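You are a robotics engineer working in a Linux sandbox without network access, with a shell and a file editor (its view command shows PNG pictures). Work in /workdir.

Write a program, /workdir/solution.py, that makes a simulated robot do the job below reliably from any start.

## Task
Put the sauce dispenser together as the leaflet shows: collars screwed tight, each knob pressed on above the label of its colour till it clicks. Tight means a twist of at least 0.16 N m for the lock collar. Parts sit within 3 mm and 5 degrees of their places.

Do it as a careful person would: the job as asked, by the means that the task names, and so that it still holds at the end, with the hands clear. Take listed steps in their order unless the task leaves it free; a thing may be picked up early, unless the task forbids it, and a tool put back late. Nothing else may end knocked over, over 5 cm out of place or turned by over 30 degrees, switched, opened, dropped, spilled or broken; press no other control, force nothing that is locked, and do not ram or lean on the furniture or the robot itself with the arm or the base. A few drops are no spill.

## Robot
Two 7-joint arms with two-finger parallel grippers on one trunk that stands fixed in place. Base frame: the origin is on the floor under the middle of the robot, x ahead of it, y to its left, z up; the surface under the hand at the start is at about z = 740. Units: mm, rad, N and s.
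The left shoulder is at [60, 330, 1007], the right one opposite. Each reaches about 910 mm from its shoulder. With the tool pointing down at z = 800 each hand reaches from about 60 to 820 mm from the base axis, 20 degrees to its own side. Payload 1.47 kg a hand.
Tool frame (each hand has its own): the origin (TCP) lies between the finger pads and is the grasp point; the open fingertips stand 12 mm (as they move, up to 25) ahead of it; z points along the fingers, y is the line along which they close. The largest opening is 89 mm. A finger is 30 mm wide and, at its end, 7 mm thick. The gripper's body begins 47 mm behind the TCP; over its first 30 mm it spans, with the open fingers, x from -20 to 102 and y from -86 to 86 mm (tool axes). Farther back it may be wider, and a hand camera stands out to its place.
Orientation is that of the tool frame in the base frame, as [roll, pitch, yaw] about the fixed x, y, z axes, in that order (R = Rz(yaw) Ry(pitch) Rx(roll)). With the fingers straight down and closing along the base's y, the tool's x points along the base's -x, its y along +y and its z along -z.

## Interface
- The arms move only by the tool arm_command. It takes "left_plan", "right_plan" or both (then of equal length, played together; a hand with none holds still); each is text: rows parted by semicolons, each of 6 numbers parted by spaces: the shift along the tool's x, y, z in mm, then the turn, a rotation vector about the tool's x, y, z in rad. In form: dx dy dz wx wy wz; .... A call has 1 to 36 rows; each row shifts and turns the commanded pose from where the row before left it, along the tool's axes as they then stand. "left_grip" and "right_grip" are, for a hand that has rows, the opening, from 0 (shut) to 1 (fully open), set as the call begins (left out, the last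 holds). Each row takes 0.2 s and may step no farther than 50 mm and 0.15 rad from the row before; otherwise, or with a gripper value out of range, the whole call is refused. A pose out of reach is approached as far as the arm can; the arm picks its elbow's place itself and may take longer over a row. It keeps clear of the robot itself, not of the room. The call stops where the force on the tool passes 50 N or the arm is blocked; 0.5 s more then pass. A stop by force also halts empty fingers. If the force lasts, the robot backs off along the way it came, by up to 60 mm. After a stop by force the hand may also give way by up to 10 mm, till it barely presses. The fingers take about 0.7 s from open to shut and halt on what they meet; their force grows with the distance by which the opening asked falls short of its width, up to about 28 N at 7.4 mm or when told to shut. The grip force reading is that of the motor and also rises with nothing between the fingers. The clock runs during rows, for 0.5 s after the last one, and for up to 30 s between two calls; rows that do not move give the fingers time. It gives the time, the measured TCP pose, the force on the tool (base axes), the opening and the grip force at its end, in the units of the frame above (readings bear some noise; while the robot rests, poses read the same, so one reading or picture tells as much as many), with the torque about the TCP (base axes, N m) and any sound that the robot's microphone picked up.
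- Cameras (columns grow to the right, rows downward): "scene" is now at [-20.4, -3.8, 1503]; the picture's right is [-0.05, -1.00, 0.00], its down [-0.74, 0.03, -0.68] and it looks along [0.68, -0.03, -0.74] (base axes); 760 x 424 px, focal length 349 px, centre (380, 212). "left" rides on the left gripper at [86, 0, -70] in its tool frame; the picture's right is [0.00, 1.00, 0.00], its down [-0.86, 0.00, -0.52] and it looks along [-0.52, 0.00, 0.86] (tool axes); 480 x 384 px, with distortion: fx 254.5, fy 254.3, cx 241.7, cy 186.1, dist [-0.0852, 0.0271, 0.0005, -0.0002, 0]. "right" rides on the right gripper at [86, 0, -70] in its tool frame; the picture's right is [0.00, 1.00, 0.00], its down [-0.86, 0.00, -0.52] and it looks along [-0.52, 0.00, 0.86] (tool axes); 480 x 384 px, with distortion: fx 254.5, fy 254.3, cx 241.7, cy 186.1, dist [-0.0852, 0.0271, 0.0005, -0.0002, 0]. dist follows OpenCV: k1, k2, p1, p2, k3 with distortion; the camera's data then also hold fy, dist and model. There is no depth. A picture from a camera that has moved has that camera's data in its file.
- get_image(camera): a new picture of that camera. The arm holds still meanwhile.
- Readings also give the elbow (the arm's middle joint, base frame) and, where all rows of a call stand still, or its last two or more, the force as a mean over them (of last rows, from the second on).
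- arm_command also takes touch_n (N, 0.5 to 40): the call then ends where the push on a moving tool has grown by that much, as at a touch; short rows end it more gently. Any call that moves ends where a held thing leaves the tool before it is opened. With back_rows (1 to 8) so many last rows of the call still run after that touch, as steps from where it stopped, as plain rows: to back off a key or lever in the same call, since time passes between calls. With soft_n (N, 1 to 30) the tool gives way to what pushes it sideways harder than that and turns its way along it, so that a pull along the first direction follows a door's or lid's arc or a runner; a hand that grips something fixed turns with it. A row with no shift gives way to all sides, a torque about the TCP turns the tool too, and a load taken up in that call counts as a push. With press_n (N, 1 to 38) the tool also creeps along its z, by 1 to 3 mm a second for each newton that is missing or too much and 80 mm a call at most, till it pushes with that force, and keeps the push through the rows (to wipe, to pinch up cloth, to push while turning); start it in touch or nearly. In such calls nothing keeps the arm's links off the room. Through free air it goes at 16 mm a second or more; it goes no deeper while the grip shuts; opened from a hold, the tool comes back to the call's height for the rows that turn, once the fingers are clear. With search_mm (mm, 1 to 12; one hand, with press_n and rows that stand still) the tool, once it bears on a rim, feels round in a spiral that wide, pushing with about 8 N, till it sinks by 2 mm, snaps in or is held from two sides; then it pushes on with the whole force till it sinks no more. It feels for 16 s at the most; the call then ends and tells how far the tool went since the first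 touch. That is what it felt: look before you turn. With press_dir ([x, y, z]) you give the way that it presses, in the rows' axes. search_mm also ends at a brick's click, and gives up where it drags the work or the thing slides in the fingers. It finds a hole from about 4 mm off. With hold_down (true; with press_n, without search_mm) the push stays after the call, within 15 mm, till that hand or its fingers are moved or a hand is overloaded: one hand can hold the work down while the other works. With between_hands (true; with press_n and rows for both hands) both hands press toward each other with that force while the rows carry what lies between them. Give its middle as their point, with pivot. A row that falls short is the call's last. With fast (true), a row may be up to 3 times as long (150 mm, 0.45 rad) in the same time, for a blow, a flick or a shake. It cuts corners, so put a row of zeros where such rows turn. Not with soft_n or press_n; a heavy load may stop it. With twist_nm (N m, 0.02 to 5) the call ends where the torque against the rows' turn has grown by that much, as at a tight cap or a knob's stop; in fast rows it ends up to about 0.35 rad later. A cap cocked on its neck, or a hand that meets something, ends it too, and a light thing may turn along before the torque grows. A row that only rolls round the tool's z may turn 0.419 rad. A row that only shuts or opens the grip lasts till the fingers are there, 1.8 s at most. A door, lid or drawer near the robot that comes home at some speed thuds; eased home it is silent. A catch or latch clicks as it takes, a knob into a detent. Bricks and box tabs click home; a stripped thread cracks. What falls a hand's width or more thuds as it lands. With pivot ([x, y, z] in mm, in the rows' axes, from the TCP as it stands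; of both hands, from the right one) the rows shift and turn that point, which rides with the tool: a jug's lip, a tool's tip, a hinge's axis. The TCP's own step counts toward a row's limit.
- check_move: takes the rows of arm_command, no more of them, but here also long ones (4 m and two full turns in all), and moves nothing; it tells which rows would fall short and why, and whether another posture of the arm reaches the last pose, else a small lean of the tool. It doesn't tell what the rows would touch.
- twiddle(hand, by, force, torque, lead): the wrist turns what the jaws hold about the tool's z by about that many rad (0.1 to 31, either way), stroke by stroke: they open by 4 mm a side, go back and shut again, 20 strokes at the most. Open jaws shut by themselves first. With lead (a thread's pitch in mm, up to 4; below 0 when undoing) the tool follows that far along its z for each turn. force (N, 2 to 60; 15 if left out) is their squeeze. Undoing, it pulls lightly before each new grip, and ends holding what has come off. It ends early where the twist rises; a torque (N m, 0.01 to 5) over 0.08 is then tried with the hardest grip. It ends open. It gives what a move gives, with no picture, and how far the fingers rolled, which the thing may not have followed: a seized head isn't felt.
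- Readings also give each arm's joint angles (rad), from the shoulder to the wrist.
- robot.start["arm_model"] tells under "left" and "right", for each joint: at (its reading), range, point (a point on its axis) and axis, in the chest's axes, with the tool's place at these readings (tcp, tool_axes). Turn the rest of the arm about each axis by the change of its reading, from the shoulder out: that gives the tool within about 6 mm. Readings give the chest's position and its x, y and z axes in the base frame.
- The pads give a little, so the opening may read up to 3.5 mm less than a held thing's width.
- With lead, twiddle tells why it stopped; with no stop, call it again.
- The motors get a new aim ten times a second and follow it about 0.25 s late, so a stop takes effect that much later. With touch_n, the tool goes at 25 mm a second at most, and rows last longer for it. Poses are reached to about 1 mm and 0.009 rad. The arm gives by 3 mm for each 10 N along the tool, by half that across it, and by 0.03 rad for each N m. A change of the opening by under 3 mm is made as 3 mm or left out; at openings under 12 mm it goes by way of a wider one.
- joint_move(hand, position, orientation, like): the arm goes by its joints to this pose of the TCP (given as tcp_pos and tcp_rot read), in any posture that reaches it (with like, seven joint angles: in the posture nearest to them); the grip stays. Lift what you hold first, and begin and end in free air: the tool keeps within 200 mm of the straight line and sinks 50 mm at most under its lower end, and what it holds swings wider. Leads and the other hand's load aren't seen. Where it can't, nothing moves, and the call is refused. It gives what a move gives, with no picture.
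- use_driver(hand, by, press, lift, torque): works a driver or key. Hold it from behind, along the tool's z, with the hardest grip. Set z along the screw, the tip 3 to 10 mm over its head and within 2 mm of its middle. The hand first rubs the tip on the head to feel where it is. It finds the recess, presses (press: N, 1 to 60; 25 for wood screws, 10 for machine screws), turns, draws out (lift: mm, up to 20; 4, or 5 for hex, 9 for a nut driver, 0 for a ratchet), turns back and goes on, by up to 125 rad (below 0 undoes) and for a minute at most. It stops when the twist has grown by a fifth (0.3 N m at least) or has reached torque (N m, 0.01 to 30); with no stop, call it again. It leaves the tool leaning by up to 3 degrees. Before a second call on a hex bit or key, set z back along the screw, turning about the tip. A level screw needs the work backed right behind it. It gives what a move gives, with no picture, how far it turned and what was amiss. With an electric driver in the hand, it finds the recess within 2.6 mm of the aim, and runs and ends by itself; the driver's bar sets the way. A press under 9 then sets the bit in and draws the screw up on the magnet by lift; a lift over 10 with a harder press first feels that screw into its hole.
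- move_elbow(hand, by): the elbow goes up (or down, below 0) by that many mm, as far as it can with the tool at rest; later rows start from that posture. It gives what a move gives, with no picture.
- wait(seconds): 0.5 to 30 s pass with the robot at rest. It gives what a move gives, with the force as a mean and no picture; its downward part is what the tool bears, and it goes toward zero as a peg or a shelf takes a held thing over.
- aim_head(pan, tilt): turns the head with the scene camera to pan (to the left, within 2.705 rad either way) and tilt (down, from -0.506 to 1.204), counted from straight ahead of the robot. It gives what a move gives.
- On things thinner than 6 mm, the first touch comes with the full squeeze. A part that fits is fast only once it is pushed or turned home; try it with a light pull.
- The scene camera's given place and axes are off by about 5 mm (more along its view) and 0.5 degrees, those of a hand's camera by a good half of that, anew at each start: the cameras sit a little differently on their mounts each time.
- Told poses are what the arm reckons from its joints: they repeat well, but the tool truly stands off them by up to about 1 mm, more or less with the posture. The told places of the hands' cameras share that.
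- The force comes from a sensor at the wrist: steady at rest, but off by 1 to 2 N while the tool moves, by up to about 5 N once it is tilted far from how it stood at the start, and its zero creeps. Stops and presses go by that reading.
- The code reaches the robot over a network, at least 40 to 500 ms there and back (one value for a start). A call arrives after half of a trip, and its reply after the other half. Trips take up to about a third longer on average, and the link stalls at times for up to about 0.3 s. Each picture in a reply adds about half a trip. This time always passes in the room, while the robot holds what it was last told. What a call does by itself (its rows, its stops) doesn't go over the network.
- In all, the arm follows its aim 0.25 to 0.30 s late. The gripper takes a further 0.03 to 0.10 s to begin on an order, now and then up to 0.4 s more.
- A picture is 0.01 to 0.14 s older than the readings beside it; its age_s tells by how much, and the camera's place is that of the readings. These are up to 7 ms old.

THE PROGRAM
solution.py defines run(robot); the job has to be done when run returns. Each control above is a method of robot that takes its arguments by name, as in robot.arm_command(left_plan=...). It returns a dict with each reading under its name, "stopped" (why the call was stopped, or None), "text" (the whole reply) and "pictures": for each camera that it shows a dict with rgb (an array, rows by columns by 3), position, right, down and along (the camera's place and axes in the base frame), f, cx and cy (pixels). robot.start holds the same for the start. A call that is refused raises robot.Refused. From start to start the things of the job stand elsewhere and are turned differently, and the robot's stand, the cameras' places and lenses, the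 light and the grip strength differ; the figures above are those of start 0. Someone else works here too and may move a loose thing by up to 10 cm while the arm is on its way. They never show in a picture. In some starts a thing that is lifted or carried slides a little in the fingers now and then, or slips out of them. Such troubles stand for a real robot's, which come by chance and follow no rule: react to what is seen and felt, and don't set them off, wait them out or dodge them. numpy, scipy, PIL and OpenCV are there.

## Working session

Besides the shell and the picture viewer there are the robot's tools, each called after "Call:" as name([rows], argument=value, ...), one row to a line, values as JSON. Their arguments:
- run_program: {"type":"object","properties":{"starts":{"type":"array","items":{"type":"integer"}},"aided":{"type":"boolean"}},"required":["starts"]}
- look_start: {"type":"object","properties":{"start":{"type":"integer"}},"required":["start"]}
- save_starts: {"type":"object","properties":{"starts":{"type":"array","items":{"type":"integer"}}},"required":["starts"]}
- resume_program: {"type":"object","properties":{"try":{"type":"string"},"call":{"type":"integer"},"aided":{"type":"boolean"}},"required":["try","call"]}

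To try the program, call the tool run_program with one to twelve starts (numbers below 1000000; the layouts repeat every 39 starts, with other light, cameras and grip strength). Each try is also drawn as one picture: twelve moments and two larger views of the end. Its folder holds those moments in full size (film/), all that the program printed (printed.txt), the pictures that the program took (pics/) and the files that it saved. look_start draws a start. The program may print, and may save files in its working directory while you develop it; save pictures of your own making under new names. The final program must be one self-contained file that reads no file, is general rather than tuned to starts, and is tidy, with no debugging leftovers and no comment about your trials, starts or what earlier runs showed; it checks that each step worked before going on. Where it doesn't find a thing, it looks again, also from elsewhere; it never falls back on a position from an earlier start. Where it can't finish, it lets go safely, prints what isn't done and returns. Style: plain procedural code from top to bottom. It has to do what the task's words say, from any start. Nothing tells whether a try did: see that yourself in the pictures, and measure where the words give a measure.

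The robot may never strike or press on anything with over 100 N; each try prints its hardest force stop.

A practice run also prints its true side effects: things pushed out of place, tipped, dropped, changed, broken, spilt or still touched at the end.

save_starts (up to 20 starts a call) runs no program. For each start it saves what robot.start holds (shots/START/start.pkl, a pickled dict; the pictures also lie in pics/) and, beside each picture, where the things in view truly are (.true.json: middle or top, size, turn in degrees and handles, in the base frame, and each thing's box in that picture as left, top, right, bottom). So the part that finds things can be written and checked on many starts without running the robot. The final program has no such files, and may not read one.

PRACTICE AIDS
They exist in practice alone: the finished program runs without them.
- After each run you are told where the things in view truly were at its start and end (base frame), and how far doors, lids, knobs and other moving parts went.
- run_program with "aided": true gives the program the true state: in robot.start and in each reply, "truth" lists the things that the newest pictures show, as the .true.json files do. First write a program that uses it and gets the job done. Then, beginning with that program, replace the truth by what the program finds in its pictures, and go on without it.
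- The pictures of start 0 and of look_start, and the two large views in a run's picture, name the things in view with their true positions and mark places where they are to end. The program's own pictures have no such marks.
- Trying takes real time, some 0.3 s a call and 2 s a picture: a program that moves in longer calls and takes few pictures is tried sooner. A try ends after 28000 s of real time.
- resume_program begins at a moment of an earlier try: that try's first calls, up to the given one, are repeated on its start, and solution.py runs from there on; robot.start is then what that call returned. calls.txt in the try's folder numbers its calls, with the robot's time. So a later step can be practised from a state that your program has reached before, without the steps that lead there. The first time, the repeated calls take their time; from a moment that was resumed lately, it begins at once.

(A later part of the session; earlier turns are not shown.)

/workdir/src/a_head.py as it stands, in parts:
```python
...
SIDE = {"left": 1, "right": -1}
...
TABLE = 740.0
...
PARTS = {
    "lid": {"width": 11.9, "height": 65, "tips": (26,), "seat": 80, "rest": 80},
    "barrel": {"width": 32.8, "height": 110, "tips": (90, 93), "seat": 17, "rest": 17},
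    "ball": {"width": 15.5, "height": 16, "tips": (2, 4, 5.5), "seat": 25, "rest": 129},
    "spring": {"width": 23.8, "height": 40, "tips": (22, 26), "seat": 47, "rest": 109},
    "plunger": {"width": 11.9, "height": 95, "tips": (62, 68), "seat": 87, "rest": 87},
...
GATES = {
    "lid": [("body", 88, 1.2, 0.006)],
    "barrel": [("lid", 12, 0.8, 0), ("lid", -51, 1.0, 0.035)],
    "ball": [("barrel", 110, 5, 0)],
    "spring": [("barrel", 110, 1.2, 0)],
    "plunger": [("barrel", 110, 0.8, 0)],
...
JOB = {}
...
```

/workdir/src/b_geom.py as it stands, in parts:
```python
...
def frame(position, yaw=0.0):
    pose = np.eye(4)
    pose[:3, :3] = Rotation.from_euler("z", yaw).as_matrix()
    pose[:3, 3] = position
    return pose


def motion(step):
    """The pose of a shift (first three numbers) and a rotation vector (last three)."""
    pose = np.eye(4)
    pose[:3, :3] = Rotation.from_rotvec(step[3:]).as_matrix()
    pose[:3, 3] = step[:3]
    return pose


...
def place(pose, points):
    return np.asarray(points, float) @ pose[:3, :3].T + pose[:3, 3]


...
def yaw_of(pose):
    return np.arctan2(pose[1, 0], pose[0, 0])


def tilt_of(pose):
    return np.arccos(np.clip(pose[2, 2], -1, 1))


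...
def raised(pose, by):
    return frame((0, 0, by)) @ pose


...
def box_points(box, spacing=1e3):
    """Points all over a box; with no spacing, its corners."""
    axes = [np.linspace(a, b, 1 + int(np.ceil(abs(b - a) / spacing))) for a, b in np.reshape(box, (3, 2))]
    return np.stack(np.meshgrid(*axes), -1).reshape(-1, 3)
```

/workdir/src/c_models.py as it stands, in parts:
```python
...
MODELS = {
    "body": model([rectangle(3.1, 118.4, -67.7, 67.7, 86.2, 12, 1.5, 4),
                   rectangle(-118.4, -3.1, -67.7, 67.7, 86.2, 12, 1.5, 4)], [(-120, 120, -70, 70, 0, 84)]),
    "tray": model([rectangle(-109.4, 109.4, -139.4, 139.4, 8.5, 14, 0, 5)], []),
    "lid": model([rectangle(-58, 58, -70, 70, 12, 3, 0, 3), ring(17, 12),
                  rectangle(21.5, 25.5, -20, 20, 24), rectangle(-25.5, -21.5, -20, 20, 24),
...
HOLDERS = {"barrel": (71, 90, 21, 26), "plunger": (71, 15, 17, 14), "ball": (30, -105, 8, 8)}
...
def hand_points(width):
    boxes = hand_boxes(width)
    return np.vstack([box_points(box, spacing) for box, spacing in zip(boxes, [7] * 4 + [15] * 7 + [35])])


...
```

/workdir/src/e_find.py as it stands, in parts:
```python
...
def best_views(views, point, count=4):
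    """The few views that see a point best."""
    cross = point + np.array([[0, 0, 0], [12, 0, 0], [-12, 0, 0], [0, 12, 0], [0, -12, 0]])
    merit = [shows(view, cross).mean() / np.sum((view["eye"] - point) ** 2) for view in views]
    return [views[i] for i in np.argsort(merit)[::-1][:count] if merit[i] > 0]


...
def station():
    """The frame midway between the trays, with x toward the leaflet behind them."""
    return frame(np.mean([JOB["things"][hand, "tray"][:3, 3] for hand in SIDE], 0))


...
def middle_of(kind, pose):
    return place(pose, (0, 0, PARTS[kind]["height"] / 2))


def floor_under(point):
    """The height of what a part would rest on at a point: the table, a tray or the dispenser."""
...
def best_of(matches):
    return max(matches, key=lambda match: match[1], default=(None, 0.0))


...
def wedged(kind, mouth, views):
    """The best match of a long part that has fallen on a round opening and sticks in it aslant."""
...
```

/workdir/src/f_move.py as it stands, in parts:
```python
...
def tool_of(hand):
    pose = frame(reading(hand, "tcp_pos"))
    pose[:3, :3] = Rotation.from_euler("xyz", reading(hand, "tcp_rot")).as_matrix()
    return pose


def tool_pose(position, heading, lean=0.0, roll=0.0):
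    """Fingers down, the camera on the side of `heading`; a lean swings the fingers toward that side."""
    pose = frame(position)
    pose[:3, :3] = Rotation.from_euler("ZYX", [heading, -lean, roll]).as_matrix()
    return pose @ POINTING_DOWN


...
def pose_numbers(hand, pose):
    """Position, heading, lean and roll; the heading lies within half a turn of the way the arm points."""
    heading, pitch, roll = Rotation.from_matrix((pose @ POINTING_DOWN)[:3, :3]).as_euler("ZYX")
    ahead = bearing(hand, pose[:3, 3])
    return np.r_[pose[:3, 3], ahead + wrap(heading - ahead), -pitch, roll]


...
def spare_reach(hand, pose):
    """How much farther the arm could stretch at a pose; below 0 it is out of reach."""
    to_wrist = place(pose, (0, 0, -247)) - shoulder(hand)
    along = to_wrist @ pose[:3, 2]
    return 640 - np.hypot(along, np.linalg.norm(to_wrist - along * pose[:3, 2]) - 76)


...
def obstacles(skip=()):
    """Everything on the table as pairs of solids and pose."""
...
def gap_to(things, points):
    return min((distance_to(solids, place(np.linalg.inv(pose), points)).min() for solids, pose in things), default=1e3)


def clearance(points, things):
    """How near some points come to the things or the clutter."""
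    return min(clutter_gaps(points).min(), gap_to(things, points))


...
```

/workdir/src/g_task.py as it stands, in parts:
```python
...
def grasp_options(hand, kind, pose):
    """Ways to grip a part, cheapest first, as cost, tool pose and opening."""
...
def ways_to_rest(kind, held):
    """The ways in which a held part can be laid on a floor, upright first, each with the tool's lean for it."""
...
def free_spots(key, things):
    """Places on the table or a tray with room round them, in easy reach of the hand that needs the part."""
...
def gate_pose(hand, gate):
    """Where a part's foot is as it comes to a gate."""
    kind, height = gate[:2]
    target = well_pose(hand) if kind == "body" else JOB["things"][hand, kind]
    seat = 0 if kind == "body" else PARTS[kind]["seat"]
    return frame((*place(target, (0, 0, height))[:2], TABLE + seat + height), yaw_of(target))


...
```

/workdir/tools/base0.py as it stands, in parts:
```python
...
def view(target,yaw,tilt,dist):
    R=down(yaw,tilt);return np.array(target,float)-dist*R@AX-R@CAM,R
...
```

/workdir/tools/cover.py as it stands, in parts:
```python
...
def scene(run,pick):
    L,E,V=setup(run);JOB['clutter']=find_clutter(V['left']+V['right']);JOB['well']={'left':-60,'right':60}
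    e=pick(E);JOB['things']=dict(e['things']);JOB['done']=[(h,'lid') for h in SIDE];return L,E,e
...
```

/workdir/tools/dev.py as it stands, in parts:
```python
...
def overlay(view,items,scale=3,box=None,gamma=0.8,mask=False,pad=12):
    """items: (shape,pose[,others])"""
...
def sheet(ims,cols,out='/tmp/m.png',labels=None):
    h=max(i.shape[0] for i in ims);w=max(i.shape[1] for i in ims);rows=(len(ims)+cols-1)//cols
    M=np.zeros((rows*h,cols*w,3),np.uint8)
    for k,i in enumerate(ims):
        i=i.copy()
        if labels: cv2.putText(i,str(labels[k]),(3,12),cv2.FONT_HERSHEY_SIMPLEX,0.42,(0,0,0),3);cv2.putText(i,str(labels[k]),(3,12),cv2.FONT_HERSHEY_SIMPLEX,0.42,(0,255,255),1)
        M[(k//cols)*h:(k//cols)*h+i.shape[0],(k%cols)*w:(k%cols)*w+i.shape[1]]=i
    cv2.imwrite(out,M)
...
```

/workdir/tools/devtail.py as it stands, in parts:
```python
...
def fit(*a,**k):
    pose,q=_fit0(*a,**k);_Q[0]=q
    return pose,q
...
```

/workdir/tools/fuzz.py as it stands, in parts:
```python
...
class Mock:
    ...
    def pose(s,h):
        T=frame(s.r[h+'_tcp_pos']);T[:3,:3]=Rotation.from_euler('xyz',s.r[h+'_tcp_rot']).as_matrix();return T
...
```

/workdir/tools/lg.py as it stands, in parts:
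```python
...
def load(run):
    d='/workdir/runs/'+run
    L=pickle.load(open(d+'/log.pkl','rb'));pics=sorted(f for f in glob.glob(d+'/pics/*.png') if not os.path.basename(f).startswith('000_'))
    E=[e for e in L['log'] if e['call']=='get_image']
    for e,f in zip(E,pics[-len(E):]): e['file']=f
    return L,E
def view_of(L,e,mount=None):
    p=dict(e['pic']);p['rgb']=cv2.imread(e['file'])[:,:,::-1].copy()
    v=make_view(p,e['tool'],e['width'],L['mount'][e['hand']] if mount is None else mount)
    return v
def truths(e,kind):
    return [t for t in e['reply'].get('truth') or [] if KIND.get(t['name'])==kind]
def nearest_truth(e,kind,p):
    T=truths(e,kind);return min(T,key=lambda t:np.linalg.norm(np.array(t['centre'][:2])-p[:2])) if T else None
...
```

```bash
cd /workdir; cat > /tmp/a.py <<'E'
import sys;sys.argv=['x'];exec(open('tools/cover.py').read().split("if __name__=='__main__':\n    if")[0])
import collections
for s,key in ((64,('right','barrel')),(66,('left','plunger'))):
    scene('026_start%d'%s,lambda E:[e for e in E if e['stage'] and e['stage'][-1][0]=='measure_from_above'][-1])
    kind=key[1];pose=JOB['things'][key];print(s,middle_of(kind,pose),pose[:3,2],'station',station()[:3,3],'body',JOB['things']['','body'][:3,3],yaw_of(JOB['things']['','body']))
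    names=[k for k in JOB['things'] if k!=key]+[(h,k+' holder') for h in SIDE for k in HOLDERS]+['leaflet']
    th=obstacles(skip=[key])
    for hand in SIDE:
        R=[];O=grasp_options(hand,kind,pose);c=collections.Counter()
        for cost,tool,op in O:
            if op!=PARTS[kind]['width']+9: continue
            P=place(tool,np.vstack([hand_points(op),hand_points(PARTS[kind]['width'])]))
            if P[:,2].min()<floor_under(middle_of(kind,pose))+.5: c['floor']+=1;continue
            if gap_to([(MODELS[kind]['solids'],pose)],P)<-1.5: c['own']+=1;continue
            g=[gap_to([t],P) for t in th];i=np.argmin(g);R.append((g[i],names[i],pose_numbers(hand,tool),sorted(g)[1],names[np.argsort(g)[1]]))
        R.sort(key=lambda r:-r[0]);print(hand,len(O),c)
        for r in R[:6]: print('   ',r)
L,E=load('026_start64')
print({t['name']:(t['centre'],t['size'],t.get('yaw'),t.get('tilt')) for e in E[:12] for t in e['reply']['truth'] if KIND.get(t['name']) is None})
E
python3 /tmp/a.py
```

```text
64 [724.65   4.79 758.8 ] [0.44 0.89 0.05] station [620.14  69.73 740.  ] body [557.66  47.13 739.37] -0.3777310745286092
left 3984 Counter({'floor': 1379, 'own': 146})
    (np.float64(-1.7755705222402867), ('', 'body'), array([740.5 ,  53.85, 779.2 ,  -2.2 ,   0.35,   0.43]), np.float64(-0.6798511950275952), 'leaflet')
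    (np.float64(-2.393621979849854), 'leaflet', array([740.8 ,  52.86, 777.49,  -2.2 ,   0.35,   0.43]), np.float64(-1.5744934649181346), ('', 'body'))
    (np.float64(-2.709524695981827), 'leaflet', array([743.84,  58.4 , 777.17,  -2.2 ,   0.35,   0.43]), np.float64(3.6880637298071406), ('', 'body'))
    (np.float64(-4.143647113925567), 'leaflet', array([741.95,  55.72, 778.2 ,  -2.26,   0.45,   0.45]), np.float64(2.6321925752369566), ('', 'body'))
    (np.float64(-8.968351950920464), 'leaflet', array([743.81,  52.14, 780.36,  -2.12,   0.37,   0.21]), np.float64(2.1234197386730784), ('', 'body'))
    (np.float64(-10.378701450118683), ('', 'body'), array([744.92,  54.99, 781.86,   1.1 ,   0.  ,  -0.2 ]), np.float64(-4.634309289023236), ('right', 'lid'))
right 1500 Counter({'floor': 358, 'own': 62})
    (np.float64(-5.222799916789995), ('right', 'lid'), array([716.04, -23.06, 780.54,   1.06,   0.29,   0.21]), np.float64(-4.518121310748711), ('', 'body'))
    (np.float64(-5.222799916789995), ('right', 'lid'), array([716.04, -23.06, 780.54,  -2.08,  -0.29,  -0.21]), np.float64(-4.518121310748711), ('', 'body'))
    (np.float64(-5.9707824492126065), ('', 'body'), array([713.7 , -27.23, 779.09,   1.06,   0.29,   0.21]), np.float64(-5.691834539160823), ('right', 'lid'))
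    (np.float64(-5.9707824492126065), ('', 'body'), array([713.7 , -27.23, 779.09,  -2.08,  -0.29,  -0.21]), np.float64(-5.691834539160823), ('right', 'lid'))
    (np.float64(-6.390240995307977), ('', 'body'), array([715.96, -22.36, 778.67,   1.06,   0.29,   0.21]), np.float64(-5.954140733536178), ('right', 'lid'))
    (np.float64(-6.390240995307977), ('', 'body'), array([715.96, -22.36, 778.67,  -2.08,  -0.29,  -0.21]), np.float64(-5.954140733536178), ('right', 'lid'))Traceback (most recent call last):
  File "/tmp/a.py", line 4, in <module>
    scene('026_start%d'%s,lambda E:[e for e in E if e['stage'] and e['stage'][-1][0]=='measure_from_above'][-1])
    ~~~~~^^^^^^^^^^^^^^^^^^^^^^^^^^^^^^^^^^^^^^^^^^^^^^^^^^^^^^^^^^^^^^^^^^^^^^^^^^^^^^^^^^^^^^^^^^^^^^^^^^^^^^^
  File "<string>", line 5, in scene
  File "<string>", line 14, in setup
TypeError: 'list' object is not callable
```

```bash
cd /workdir; for d in runs/0{16,17,18,19,20,21,22,23,24,25,26}_*; do [ -f $d/log.txt ] && awk -v d=$d '/DROP/{dr=NR} /slipped/{ if(NR-dr>2||!dr) print d, $0}' $d/log.txt | cut -c1-150; done; echo; for d in runs/0{16,17,18,19,20,21,22,23,24,25,26}_*; do [ -f $d/log.txt ] && echo -n "$(basename $d):$(grep -c 'GRASP' $d/log.txt) "; done
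```

```text
runs/016_start2   71.7 #35 TROUBLE in ('set_down', 'left') the lid slipped out of the fingers
runs/017_start3  130.6 #63 TROUBLE in ('approach', 'right', 'lid') the lid slipped out of the fingers
runs/017_start3  296.0 #161 TROUBLE in ('set_down', 'left') the barrel slipped out of the fingers
runs/018_start7  812.1 #444 TROUBLE in ('approach', 'right', 'knob') the knob slipped out of the fingers
runs/020_start11  271.4 #162 TROUBLE in ('pick_up', 'right', 'barrel') the barrel slipped out of the fingers
runs/024_start11   76.9 #40 TROUBLE in ('approach', 'left', 'lid') the lid slipped out of the fingers
runs/024_start24  169.2 #119 TROUBLE in ('pick_up',) the barrel slipped out of the fingers
runs/025_start1   55.5 #35 TROUBLE in ('approach', 'left', 'lid') the lid slipped out of the fingers
runs/025_start1  541.4 #365 TROUBLE in ('approach', 'left', 'plunger') the plunger slipped out of the fingers
runs/025_start1 1152.0 #735 TROUBLE in ('approach', 'right', 'knob') the knob slipped out of the fingers
runs/025_start11   71.1 #40 TROUBLE in ('approach', 'left', 'lid') the lid slipped out of the fingers
runs/025_start11  221.2 #141 TROUBLE in ('pick_up',) the barrel slipped out of the fingers
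runs/025_start11  285.5 #174 TROUBLE in ('pick_up',) the barrel slipped out of the fingers
runs/025_start15  421.8 #316 TROUBLE in ('pick_up',) the plunger slipped out of the fingers
runs/025_start24  441.6 #326 TROUBLE in ('approach', 'left', 'spring') the spring slipped out of the fingers
runs/025_start3  592.5 #380 TROUBLE in ('pick_up',) the plunger slipped out of the fingers

016_start0:0 016_start1:14 016_start10:0 016_start2:1 017_start0:5 017_start10:15 017_start12:14 017_start2:15 017_start3:6 017_start5:10 017_start7:10 017_start8:13 018_start0:3 018_start14:14 018_start17:8 018_start19:14 018_start24:14 018_start3:14 018_start34:14 018_start5:14 018_start6:14 018_start7:15 018_start8:14 018_start9:15 019_start11:11 019_start13:14 019_start2:14 019_start9:8 020_start11:14 020_start13:14 020_start16:14 020_start20:14 020_start22:3 020_start9:15 021_start0:0 021_start1:0 021_start11:0 021_start13:0 021_start15:0 021_start16:0 021_start17:0 021_start18:0 021_start20:0 021_start24:0 021_start4:0 021_start7:0 022_start17:14 022_start7:20 024_start1:13 024_start11:11 024_start13:18 024_start15:12 024_start18:19 024_start24:6 024_start4:18 024_start7:28 025_start1:29 025_start11:21 025_start15:17 025_start18:18 025_start2:17 025_start24:19 025_start3:20 025_start4:17 025_start5:22 025_start7:17 026_start55:1 026_start59:9 026_start60:18 026_start61:12 026_start62:3 026_start64:15 026_start65:16 026_start66:24 026_start67:19 026_start68:16 026_start69:18 026_start70:17 
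```

```bash
cd /workdir; for s in 55 62 61; do echo == $s; awk '/DROP/{f=1} f' runs/026_start$s/log.txt | grep -v "seated\|feel\|held\|bore" | tail -22 | cut -c1-200; done
cat > /tmp/a.py <<'E'
exec(open('tools/lg.py').read())
ims=[];lab=[]
for s,kind in ((55,'lid'),(62,'lid'),(61,'plunger')):
    L,E=load('026_start%d'%s)
    n0=[int(l.split('#')[1].split()[0]) for l in open('runs/026_start%d/log.txt'%s) if 'DROP' in l][-1]
    sel=[e for e in E if e['n']>n0]
    print(s,[(t['name'],t['centre'],t.get('tilt'),t.get('yaw')) for t in truths(sel[0],kind)])
    for e in [sel[0],sel[1],sel[2]]:
        ims.append(overlay(view_of(L,e),[],1.1));lab.append('%d %d %s'%(s,e['n'],e['stage'][-1][0]))
sheet(ims,3,labels=lab)
E
python3 /tmp/a.py
```

```text
== 55
  90.7 #50 DROP left lid 0.66 [600.8, -42.8, 941.3]
  92.8 #52 TROUBLE in ('insert', 'left', 'lid') the lid slipped out of the fingers
 128.4 #77   inspect ('left', 'lid') [552.2, -98.9, 860.8] False
 130.2 #80   inspect ('left', 'lid') [549.5, -113.3, 860.6] False
 185.3 #112 SEARCHED ('left', 'lid') False
 185.3 #112 FAILED left lid
== 62
 123.9 #71 DROP right lid 0.51 [610.7, -124.0, 940.7]
 123.9 #72 HEARD thud
 126.5 #73 TROUBLE in ('insert', 'right', 'lid') the lid slipped out of the fingers
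 170.4 #99   loose lid q 0.74 [623.8, -76.3, 789.4] err [0.7, -0.4, -1.1] yaw -0.3 tilt 14.8/15
 170.4 #99   inspect ('right', 'lid') [623.7, -76.0, 789.5] True
 170.4 #99 SEARCHED ('right', 'lid') True [623.8, -76.3, 789.4] err [0.7, -0.4, -1.1] yaw -0.3 tilt 14.8/15
 174.2 #102   body q 0.83 err [0.9, -1.1, -0.7] yaw -0.7 tilt 0.0/0
 177.3 #105   loose lid q 0.74 [624.4, -76.3, 789.7] err [1.3, -0.5, -0.8] yaw -0.2 tilt 14.8/15
 177.3 #106 GRASP right ('right', 'lid') [580.24, -43.7, 793.27, -0.64, -0.13, -0.06] tw -1.14 open 21
 191.1 #112 TROUBLE in ('plan_set_down', 'right') there is no room to set the lid down
 191.1 #112 TROUBLE in ('plan_set_down', 'right') there is no room to set the lid down
 191.1 #112 TROUBLE in ('plan_set_down', 'right') there is no room to set the lid down
 191.1 #112 TROUBLE in ('plan_set_down', 'right') there is no room to set the lid down
 191.1 #112 TROUBLE in ('plan_set_down', 'right') there is no room to set the lid down
 191.1 #112 TROUBLE in ('plan_set_down', 'right') there is no room to set the lid down
 191.1 #112 FAILED right lid
 191.1 #112 TROUBLE in ('plan_set_down', 'right') there is no room to set the lid down
 191.1 #112 TROUBLE in ('plan_set_down', 'right') there is no room to set the lid down
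== 61
 483.6 #292   inspect ('right', 'spring') [559.1, 6.4, 852.3] True
 483.6 #292 SEARCHED ('right', 'spring') True [559.3, 6.8, 852.8] err [0.3, 0.8, 0.8] yaw 0.0 tilt 0.0/0
 489.6 #295   loose spring q 0.64 [558.7, 6.9, 852.9] err [-0.3, 0.9, 0.9] yaw 0.0 tilt 0.0/0
 489.6 #296 GRASP right ('right', 'spring') [558.69, 6.92, 879.81, 0.59, 0.0, 0.0] tw 0.00 open 41
 492.0 #299   loose spring q 0.59 [559.9, 6.7, 853.0] err [0.9, 0.7, 1.0] yaw 0.0 tilt 0.0/0
 512.3 #314   check_seat right spring True
 512.3 #314 DONE right spring
 521.5 #319   loose spring q 0.54 [628.6, 205.4, 764.2] err [0.6, 0.4, 0.2] yaw 0.0 tilt 0.0/0
 521.5 #320 GRASP left ('left', 'spring') [624.61, 208.41, 791.07, 2.48, 0.0, 0.0] tw 2.70 open 41
 533.7 #324   loose spring q 0.55 [628.2, 205.5, 764.6] err [0.2, 0.5, 0.6] yaw 0.0 tilt 0.0/0
 561.7 #340   check_seat left spring True
 561.7 #340 DONE left spring
 561.7 #341 GRASP left ('left', 'plunger') [682.73, 220.06, 831.93, 0.37, 0.0, 0.0] tw 0.54 open 29
 565.4 #344   loose plunger q 0.69 [681.6, 219.2, 792.2] err [-0.4, 0.2, 1.2] yaw 0.0 tilt 0.0/0
 575.6 #349 DROP left plunger 0.89 [668.5, 74.0, 906.7]
 578.0 #351 TROUBLE in ('insert', 'left', 'plunger') the plunger slipped out of the fingers
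 584.7 #356   seen plunger 1 q 0.17 none
 584.7 #356   check_seat left plunger False
 620.7 #379   inspect ('left', 'plunger') [698.7, -187.7, 753.7] False
 688.0 #411 SEARCHED ('left', 'plunger') False
 688.0 #411 FAILED left plunger
 703.2 #414 POSTURE left True [0.22, 0.2, -0.55, 1.56, 0.1, 1.41, -0.34]
55 [('spout lid', [575.0, 22.0, 804.0], 52, 170.0), ('spout lid', [670.0, -420.0, 777.0], 0, -90.0)]
62 [('spout lid', [593.0, 103.0, 854.0], 0, -170.0), ('spout lid', [612.0, -68.0, 787.0], 15, -126.0)]
61 [('pump plunger', [649.0, 26.0, 858.0], 121, -154.0), ('pump plunger', [692.0, -150.0, 791.0], 0, 91.0)]
```

View /tmp/m.png

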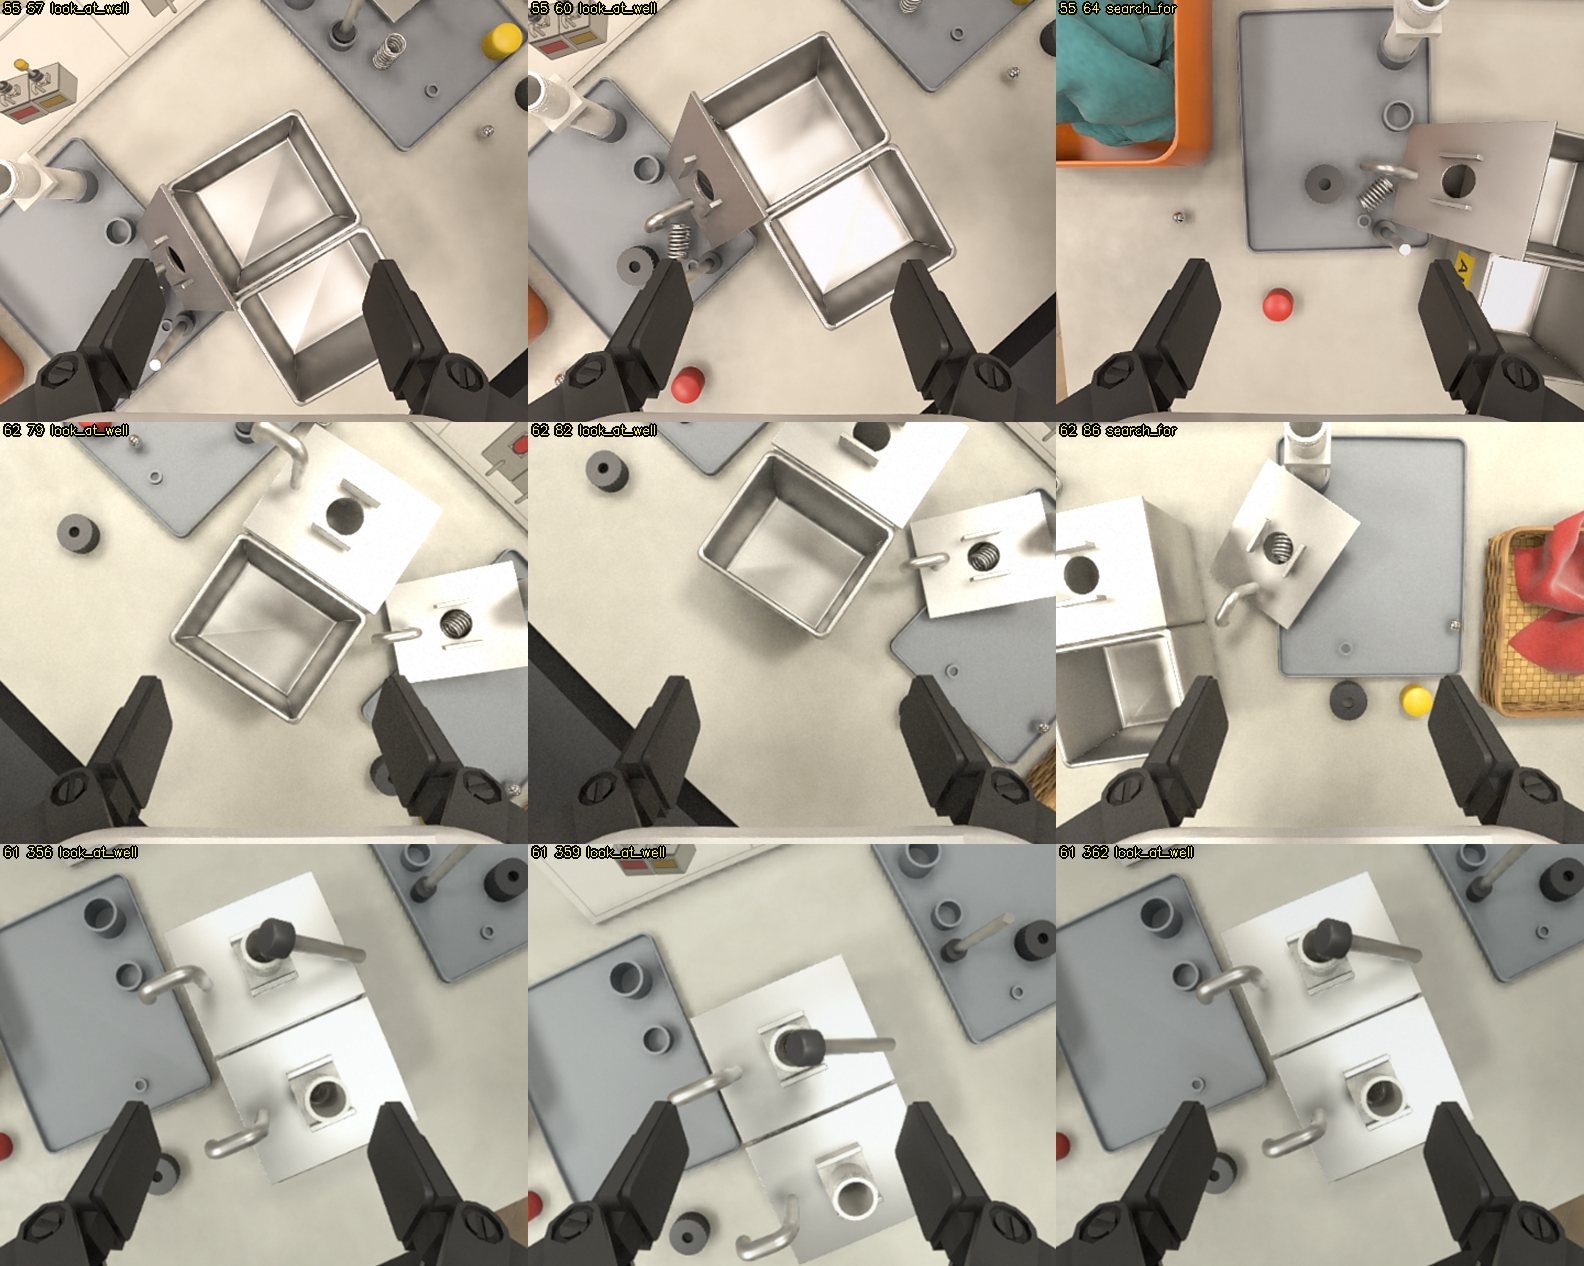

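```bash
cd /workdir; cat > /tmp/a.py <<'E'
import sys;sys.argv=['x'];exec(open('tools/cover.py').read().split("if __name__=='__main__':\n    if")[0])
# set-down of the lid in 62
L,E,e=scene('026_start62',lambda E:E[-1]);JOB['done']=[('left','lid')]
key='right','lid';pose=JOB['things'].pop(key)
r=[x for x in L['log'] if x['n']<=112 and 'right_tcp_pos' in x['reply']];JOB['reading']=r[-1]['reply']
JOB['held']['right']={'key':key,'kind':'lid','pose':np.linalg.inv(tool_of('right'))@raised(pose,35)}
print(JOB['held']['right']['pose'],ways_to_rest('lid',JOB['held']['right']['pose']),len(free_spots(key,obstacles())))
for room in (100,90,80,70):
    print(room,sum(clearance(s[None]+(0,0,TABLE+5),obstacles())>room and 30<spare_reach('right',tool_pose(s+(0,0,TABLE+150),0))<350 for s in box_points((400,720,-450,450,0,0),20)))
print({k:v[:3,3] for k,v in JOB['things'].items()})
# wedged spring in 59
L,E,e=scene('026_start59',lambda E:[x for x in E if x['n']==260][0])
V=[view_of(L,x) for x in E if 257<x['n']<280]
print(len(V));mouth=gate_pose('left',GATES['spring'][0])[:3,3]
p,q=wedged('spring',mouth,V);print(p,q,middle_of('spring',p),np.degrees(tilt_of(p)),mouth)
near=best_views(V,mouth+(0,0,20),3)
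T=frame((622,-26,879),-np.pi/2)@motion([0,0,0,0,np.radians(46),0])@frame((0,0,-20))
best=best_of(fit(MODELS['coils'],frame(mouth,w)@frame(-mouth)@frame((0,0,0))@frame(mouth,0)@frame(-mouth)@T if 0 else frame((622,-26,879),-np.pi/2+w)@motion([0,0,0,0,np.radians(46),0])@frame((0,0,-20)),near,[2,2,2,.05,.05,0],span=6) for w in np.arange(-.6,.7,.15))
print(best,middle_of('spring',best[0]))
sheet([overlay(v,[(MODELS['coils'],x)],4,100) for x in (p,best[0]) for v in near],3)
E
python3 /tmp/a.py
```

```text
[[-0.    0.93 -0.38 67.22]
 [ 1.    0.    0.   -0.15]
 [ 0.   -0.38 -0.93 25.47]
 [ 0.    0.    0.    1.  ]] [((0.0, 0.0), np.float64(-0.38794652745239544))] 0
100 0
90 0
80 0
70 7
{('', 'body'): array([536.92,  78.9 , 739.25]), ('left', 'tray'): array([619.42, 325.19, 740.  ]), ('right', 'tray'): array([ 619.25, -184.19,  740.  ]), ('left', 'barrel'): array([710.53, 255.04, 745.28]), ('right', 'barrel'): array([ 710.29, -115.08,  744.61]), ('left', 'knob'): array([515.28, 401.01, 744.38]), ('right', 'knob'): array([ 451.02, -239.58,  741.05]), ('left', 'collar'): array([400.59, 313.13, 739.85]), ('right', 'collar'): array([ 451.88, -157.66,  741.43]), ('left', 'spring'): array([715.51, 200.79, 740.21]), ('right', 'spring'): array([ 564.81, -109.97,  743.9 ]), ('left', 'plunger'): array([635.14, 254.56, 744.94]), ('right', 'plunger'): array([ 635.32, -115.  ,  744.54]), ('left', 'ball'): array([528. , 340.5, 744. ]), ('right', 'ball'): array([ 542., -282.,  744.]), ('left', 'lid'): array([595.09,  89.44, 820.66])}
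8
[[  0.07   1.    -0.01 622.12]
 [ -0.76   0.05  -0.65 -16.05]
 [ -0.65   0.05   0.76 866.96]
 [  0.     0.     0.     1.  ]] 0.393791802631033 [621.97 -29.05 882.16] 40.54419267482944 [621.38 -17.57 867.  ]
(array([[ -0.  ,   1.  ,   0.06, 620.25],
       [ -0.67,   0.05,  -0.74, -10.79],
       [ -0.74,  -0.04,   0.67, 866.14],
       [  0.  ,   0.  ,   0.  ,   1.  ]]), 0.44743096989879694) [621.5  -25.6  879.52]
```

View /tmp/m.png

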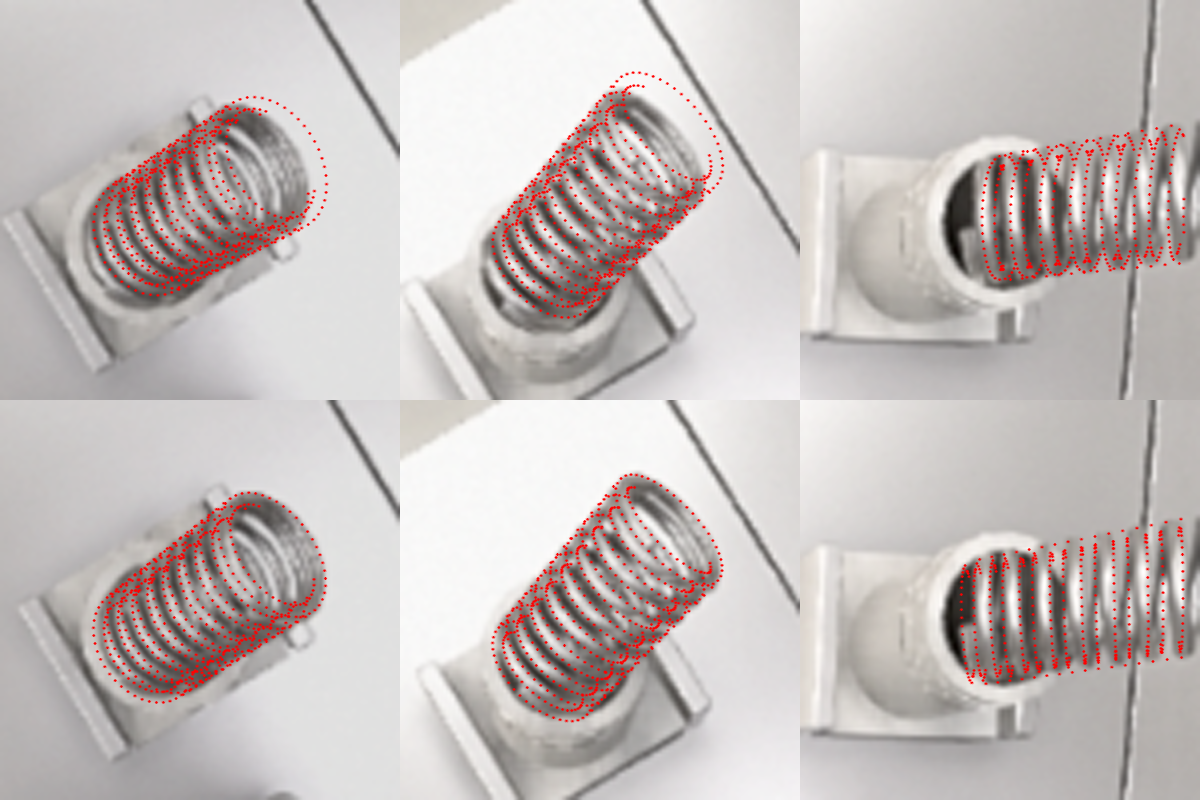

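```bash
cd /workdir; cat > /tmp/a.py <<'E'
exec(open('tools/lg.py').read())
for s in (59,60,61,66,67,69,70):
    L,E=load('026_start%d'%s)
    for h in SIDE:
        for kinds in (('barrel','ball'),('spring','spring')):
            S=[e for e in E if e['stage'] and e['stage'][0][:2]==('install',h) and e['stage'][0][2] in kinds and e['stage'][-1][0] in('look_at_well','look_into_well')]
            O=[e for e in E if e['stage'] and e['stage'][0]==('install',h,'barrel') and e['stage'][-1][0]=='look_at_well']
            if not S or not O: continue
            V=[view_of(L,e) for e in O[-1:]+S[-1:]];b=S[-1]['things'].get((h,'barrel'))
            if b is None: continue
            p,q=wedged('spring',place(b,(0,0,110)),V);print(s,h,kinds,'%.2f'%q,flush=True)
E
cat > /tmp/b.py <<'E'
exec(open('tools/lg.py').read())
def held_fit(kind,held,view,slide,swings):
    swing = 0.02 if kind in ("collar", "knob") else 0.05
    spread = [1.2, 0.2, 2.0 if slide else 0.3, 0.004, swing, {"lid": 0.01, "barrel": 0.04}.get(kind, 0)]
    pivot, found = view["tool"] @ frame((0, 0, 15)), []
    for drop in range(0, slide + 1, 5):
        for droop in swings:
            start = raised(pivot @ motion([0, 0, 0, 0, -droop, 0]) @ frame((0, 0, -15)) @ held, -drop)
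            pose, quality = fit(MODELS[kind], start, [view], spread, span=14, pivot=pivot)
            found.append((quality - 0.008 * drop - 0.15 * abs(droop), pose,droop,drop))
    return max(found, key=lambda match: match[0])
for run in sorted(os.path.basename(d) for d in glob.glob('runs/02[456]_*')):
    L,E=load(run)
    for e in E:
        if e['held'] and e['held']['kind'] in('plunger','barrel') and e['stage'][-1][0] in('approach','pass_gate','insert'):
            k=e['held']['kind'];v=view_of(L,e);slide=10*(e['stage'][-1][0]=='approach')
            a=held_fit(k,e['held']['pose'],v,slide,[0]);b=held_fit(k,e['held']['pose'],v,slide,[0,.15,-.15,.3,-.3,.45,-.45])
            t=nearest_truth(e,k,a[1][:3,3])
            if t is None: continue
            ea,eb=[middle_of(k,x[1])-t['centre'] for x in(a,b)]
            if b[2]!=0 or np.linalg.norm(ea[:2])>2.5: print(run,e['n'],k,e['stage'][-1][0],'old %.2f'%a[0],ea,'new %.2f'%b[0],eb,b[2:],'tilt %.0f/%s'%(np.degrees(tilt_of(b[1])),t.get('tilt')),flush=True)
E
python3 /tmp/a.py > /tmp/c1.txt 2>&1 & timeout 560 python3 /tmp/b.py; cat /tmp/c1.txt
```

```text
024_start13 339 plunger approach old 0.54 [ 2.72 -1.8   4.4 ] new 0.54 [ 2.72 -1.8   4.4 ] (0, 0) tilt 3/1
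024_start7 186 barrel pass_gate old 0.38 [ 0.61  1.07 -0.3 ] new 0.38 [ 0.48  2.53 -0.65] (0.15, 0) tilt 1/0
024_start7 225 barrel pass_gate old 0.39 [-1.16  2.39 -1.04] new 0.39 [-1.16  2.39 -1.04] (0, 0) tilt 1/1
024_start7 232 barrel pass_gate old 0.42 [-2.79  3.15 -2.09] new 0.42 [-2.79  3.15 -2.09] (0, 0) tilt 8/6
024_start7 253 barrel pass_gate old 0.48 [-0.71  3.06 -1.07] new 0.48 [-0.71  3.06 -1.07] (0, 0) tilt 2/2
024_start7 406 barrel pass_gate old 0.19 [-1.22 -0.71 -5.08] new 0.21 [-6.03 -5.06 -4.48] (0.15, 0) tilt 7/0
024_start7 446 barrel pass_gate old 0.20 [-5.    0.32 -3.81] new 0.21 [-7.07  0.08 -3.98] (0.15, 0) tilt 7/1
024_start7 450 barrel pass_gate old 0.21 [-4.83  0.24 -3.72] new 0.23 [-24.53   0.3    1.15] (0.45, 0) tilt 26/1
024_start7 454 barrel pass_gate old 0.21 [-5.1  -0.05 -3.62] new 0.21 [-5.1  -0.05 -3.62] (0, 0) tilt 5/0
024_start7 458 barrel pass_gate old 0.21 [-6.98  0.67 -3.74] new 0.21 [-25.     1.13   0.95] (0.45, 0) tilt 26/0
024_start7 465 barrel pass_gate old 0.22 [-6.6   0.75 -3.48] new 0.23 [-24.95   0.47   1.24] (0.45, 0) tilt 26/0
024_start7 469 barrel pass_gate old 0.23 [-6.22  0.38 -3.57] new 0.23 [-6.22  0.38 -3.57] (0, 0) tilt 5/0
024_start7 473 barrel pass_gate old 0.21 [-3.39  0.62 -3.9 ] new 0.23 [-6.95  1.53 -3.94] (0.15, 0) tilt 7/1
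024_start7 480 barrel pass_gate old 0.17 [-2.77 -0.18 -5.16] new 0.21 [-25.27   1.49   0.05] (0.45, 0) tilt 26/0
024_start7 511 barrel pass_gate old 0.54 [ 0.37  2.65 -2.68] new 0.54 [ 0.37  2.65 -2.68] (0, 0) tilt 1/0
024_start7 522 barrel pass_gate old 0.53 [ 1.34  2.21 -2.8 ] new 0.53 [ 1.34  2.21 -2.8 ] (0, 0) tilt 0/2
026_start59 328 plunger pass_gate old 0.31 [ 8.43 -2.99 -0.53] new 0.68 [-0.33  2.11 -1.  ] (0.15, 0) tilt 18/19
026_start59 332 plunger pass_gate old 0.29 [ 9.31 -4.74 -1.16] new 0.66 [-1.3   1.65 -1.32] (0.3, 0) tilt 22/23
026_start66 232 barrel pass_gate old 0.38 [-2.54  0.44 -0.5 ] new 0.38 [-2.54  0.44 -0.5 ] (0, 0) tilt 0/1
026_start66 239 barrel pass_gate old 0.43 [-2.69  0.28 -1.39] new 0.43 [-2.69  0.28 -1.39] (0, 0) tilt 5/4
59 left ('barrel', 'ball') 0.32
59 left ('spring', 'spring') 0.00
59 right ('barrel', 'ball') 0.33
59 right ('spring', 'spring') 0.35
60 left ('barrel', 'ball') 0.33
60 left ('spring', 'spring') 0.33
60 right ('barrel', 'ball') 0.33
60 right ('spring', 'spring') 0.37
61 left ('barrel', 'ball') 0.32
61 left ('spring', 'spring') 0.34
61 right ('barrel', 'ball') 0.34
61 right ('spring', 'spring') 0.37
66 left ('barrel', 'ball') 0.31
66 left ('spring', 'spring') 0.31
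66 right ('barrel', 'ball') 0.32
66 right ('spring', 'spring') 0.33
67 left ('barrel', 'ball') 0.32
67 left ('spring', 'spring') 0.34
67 right ('barrel', 'ball') 0.00
67 right ('spring', 'spring') 0.34
69 left ('barrel', 'ball') 0.30
69 left ('spring', 'spring') 0.29
69 right ('barrel', 'ball') 0.33
69 right ('spring', 'spring') 0.34
70 left ('barrel', 'ball') 0.31
70 left ('spring', 'spring') 0.32
70 right ('barrel', 'ball') 0.29
70 right ('spring', 'spring') 0.00
```

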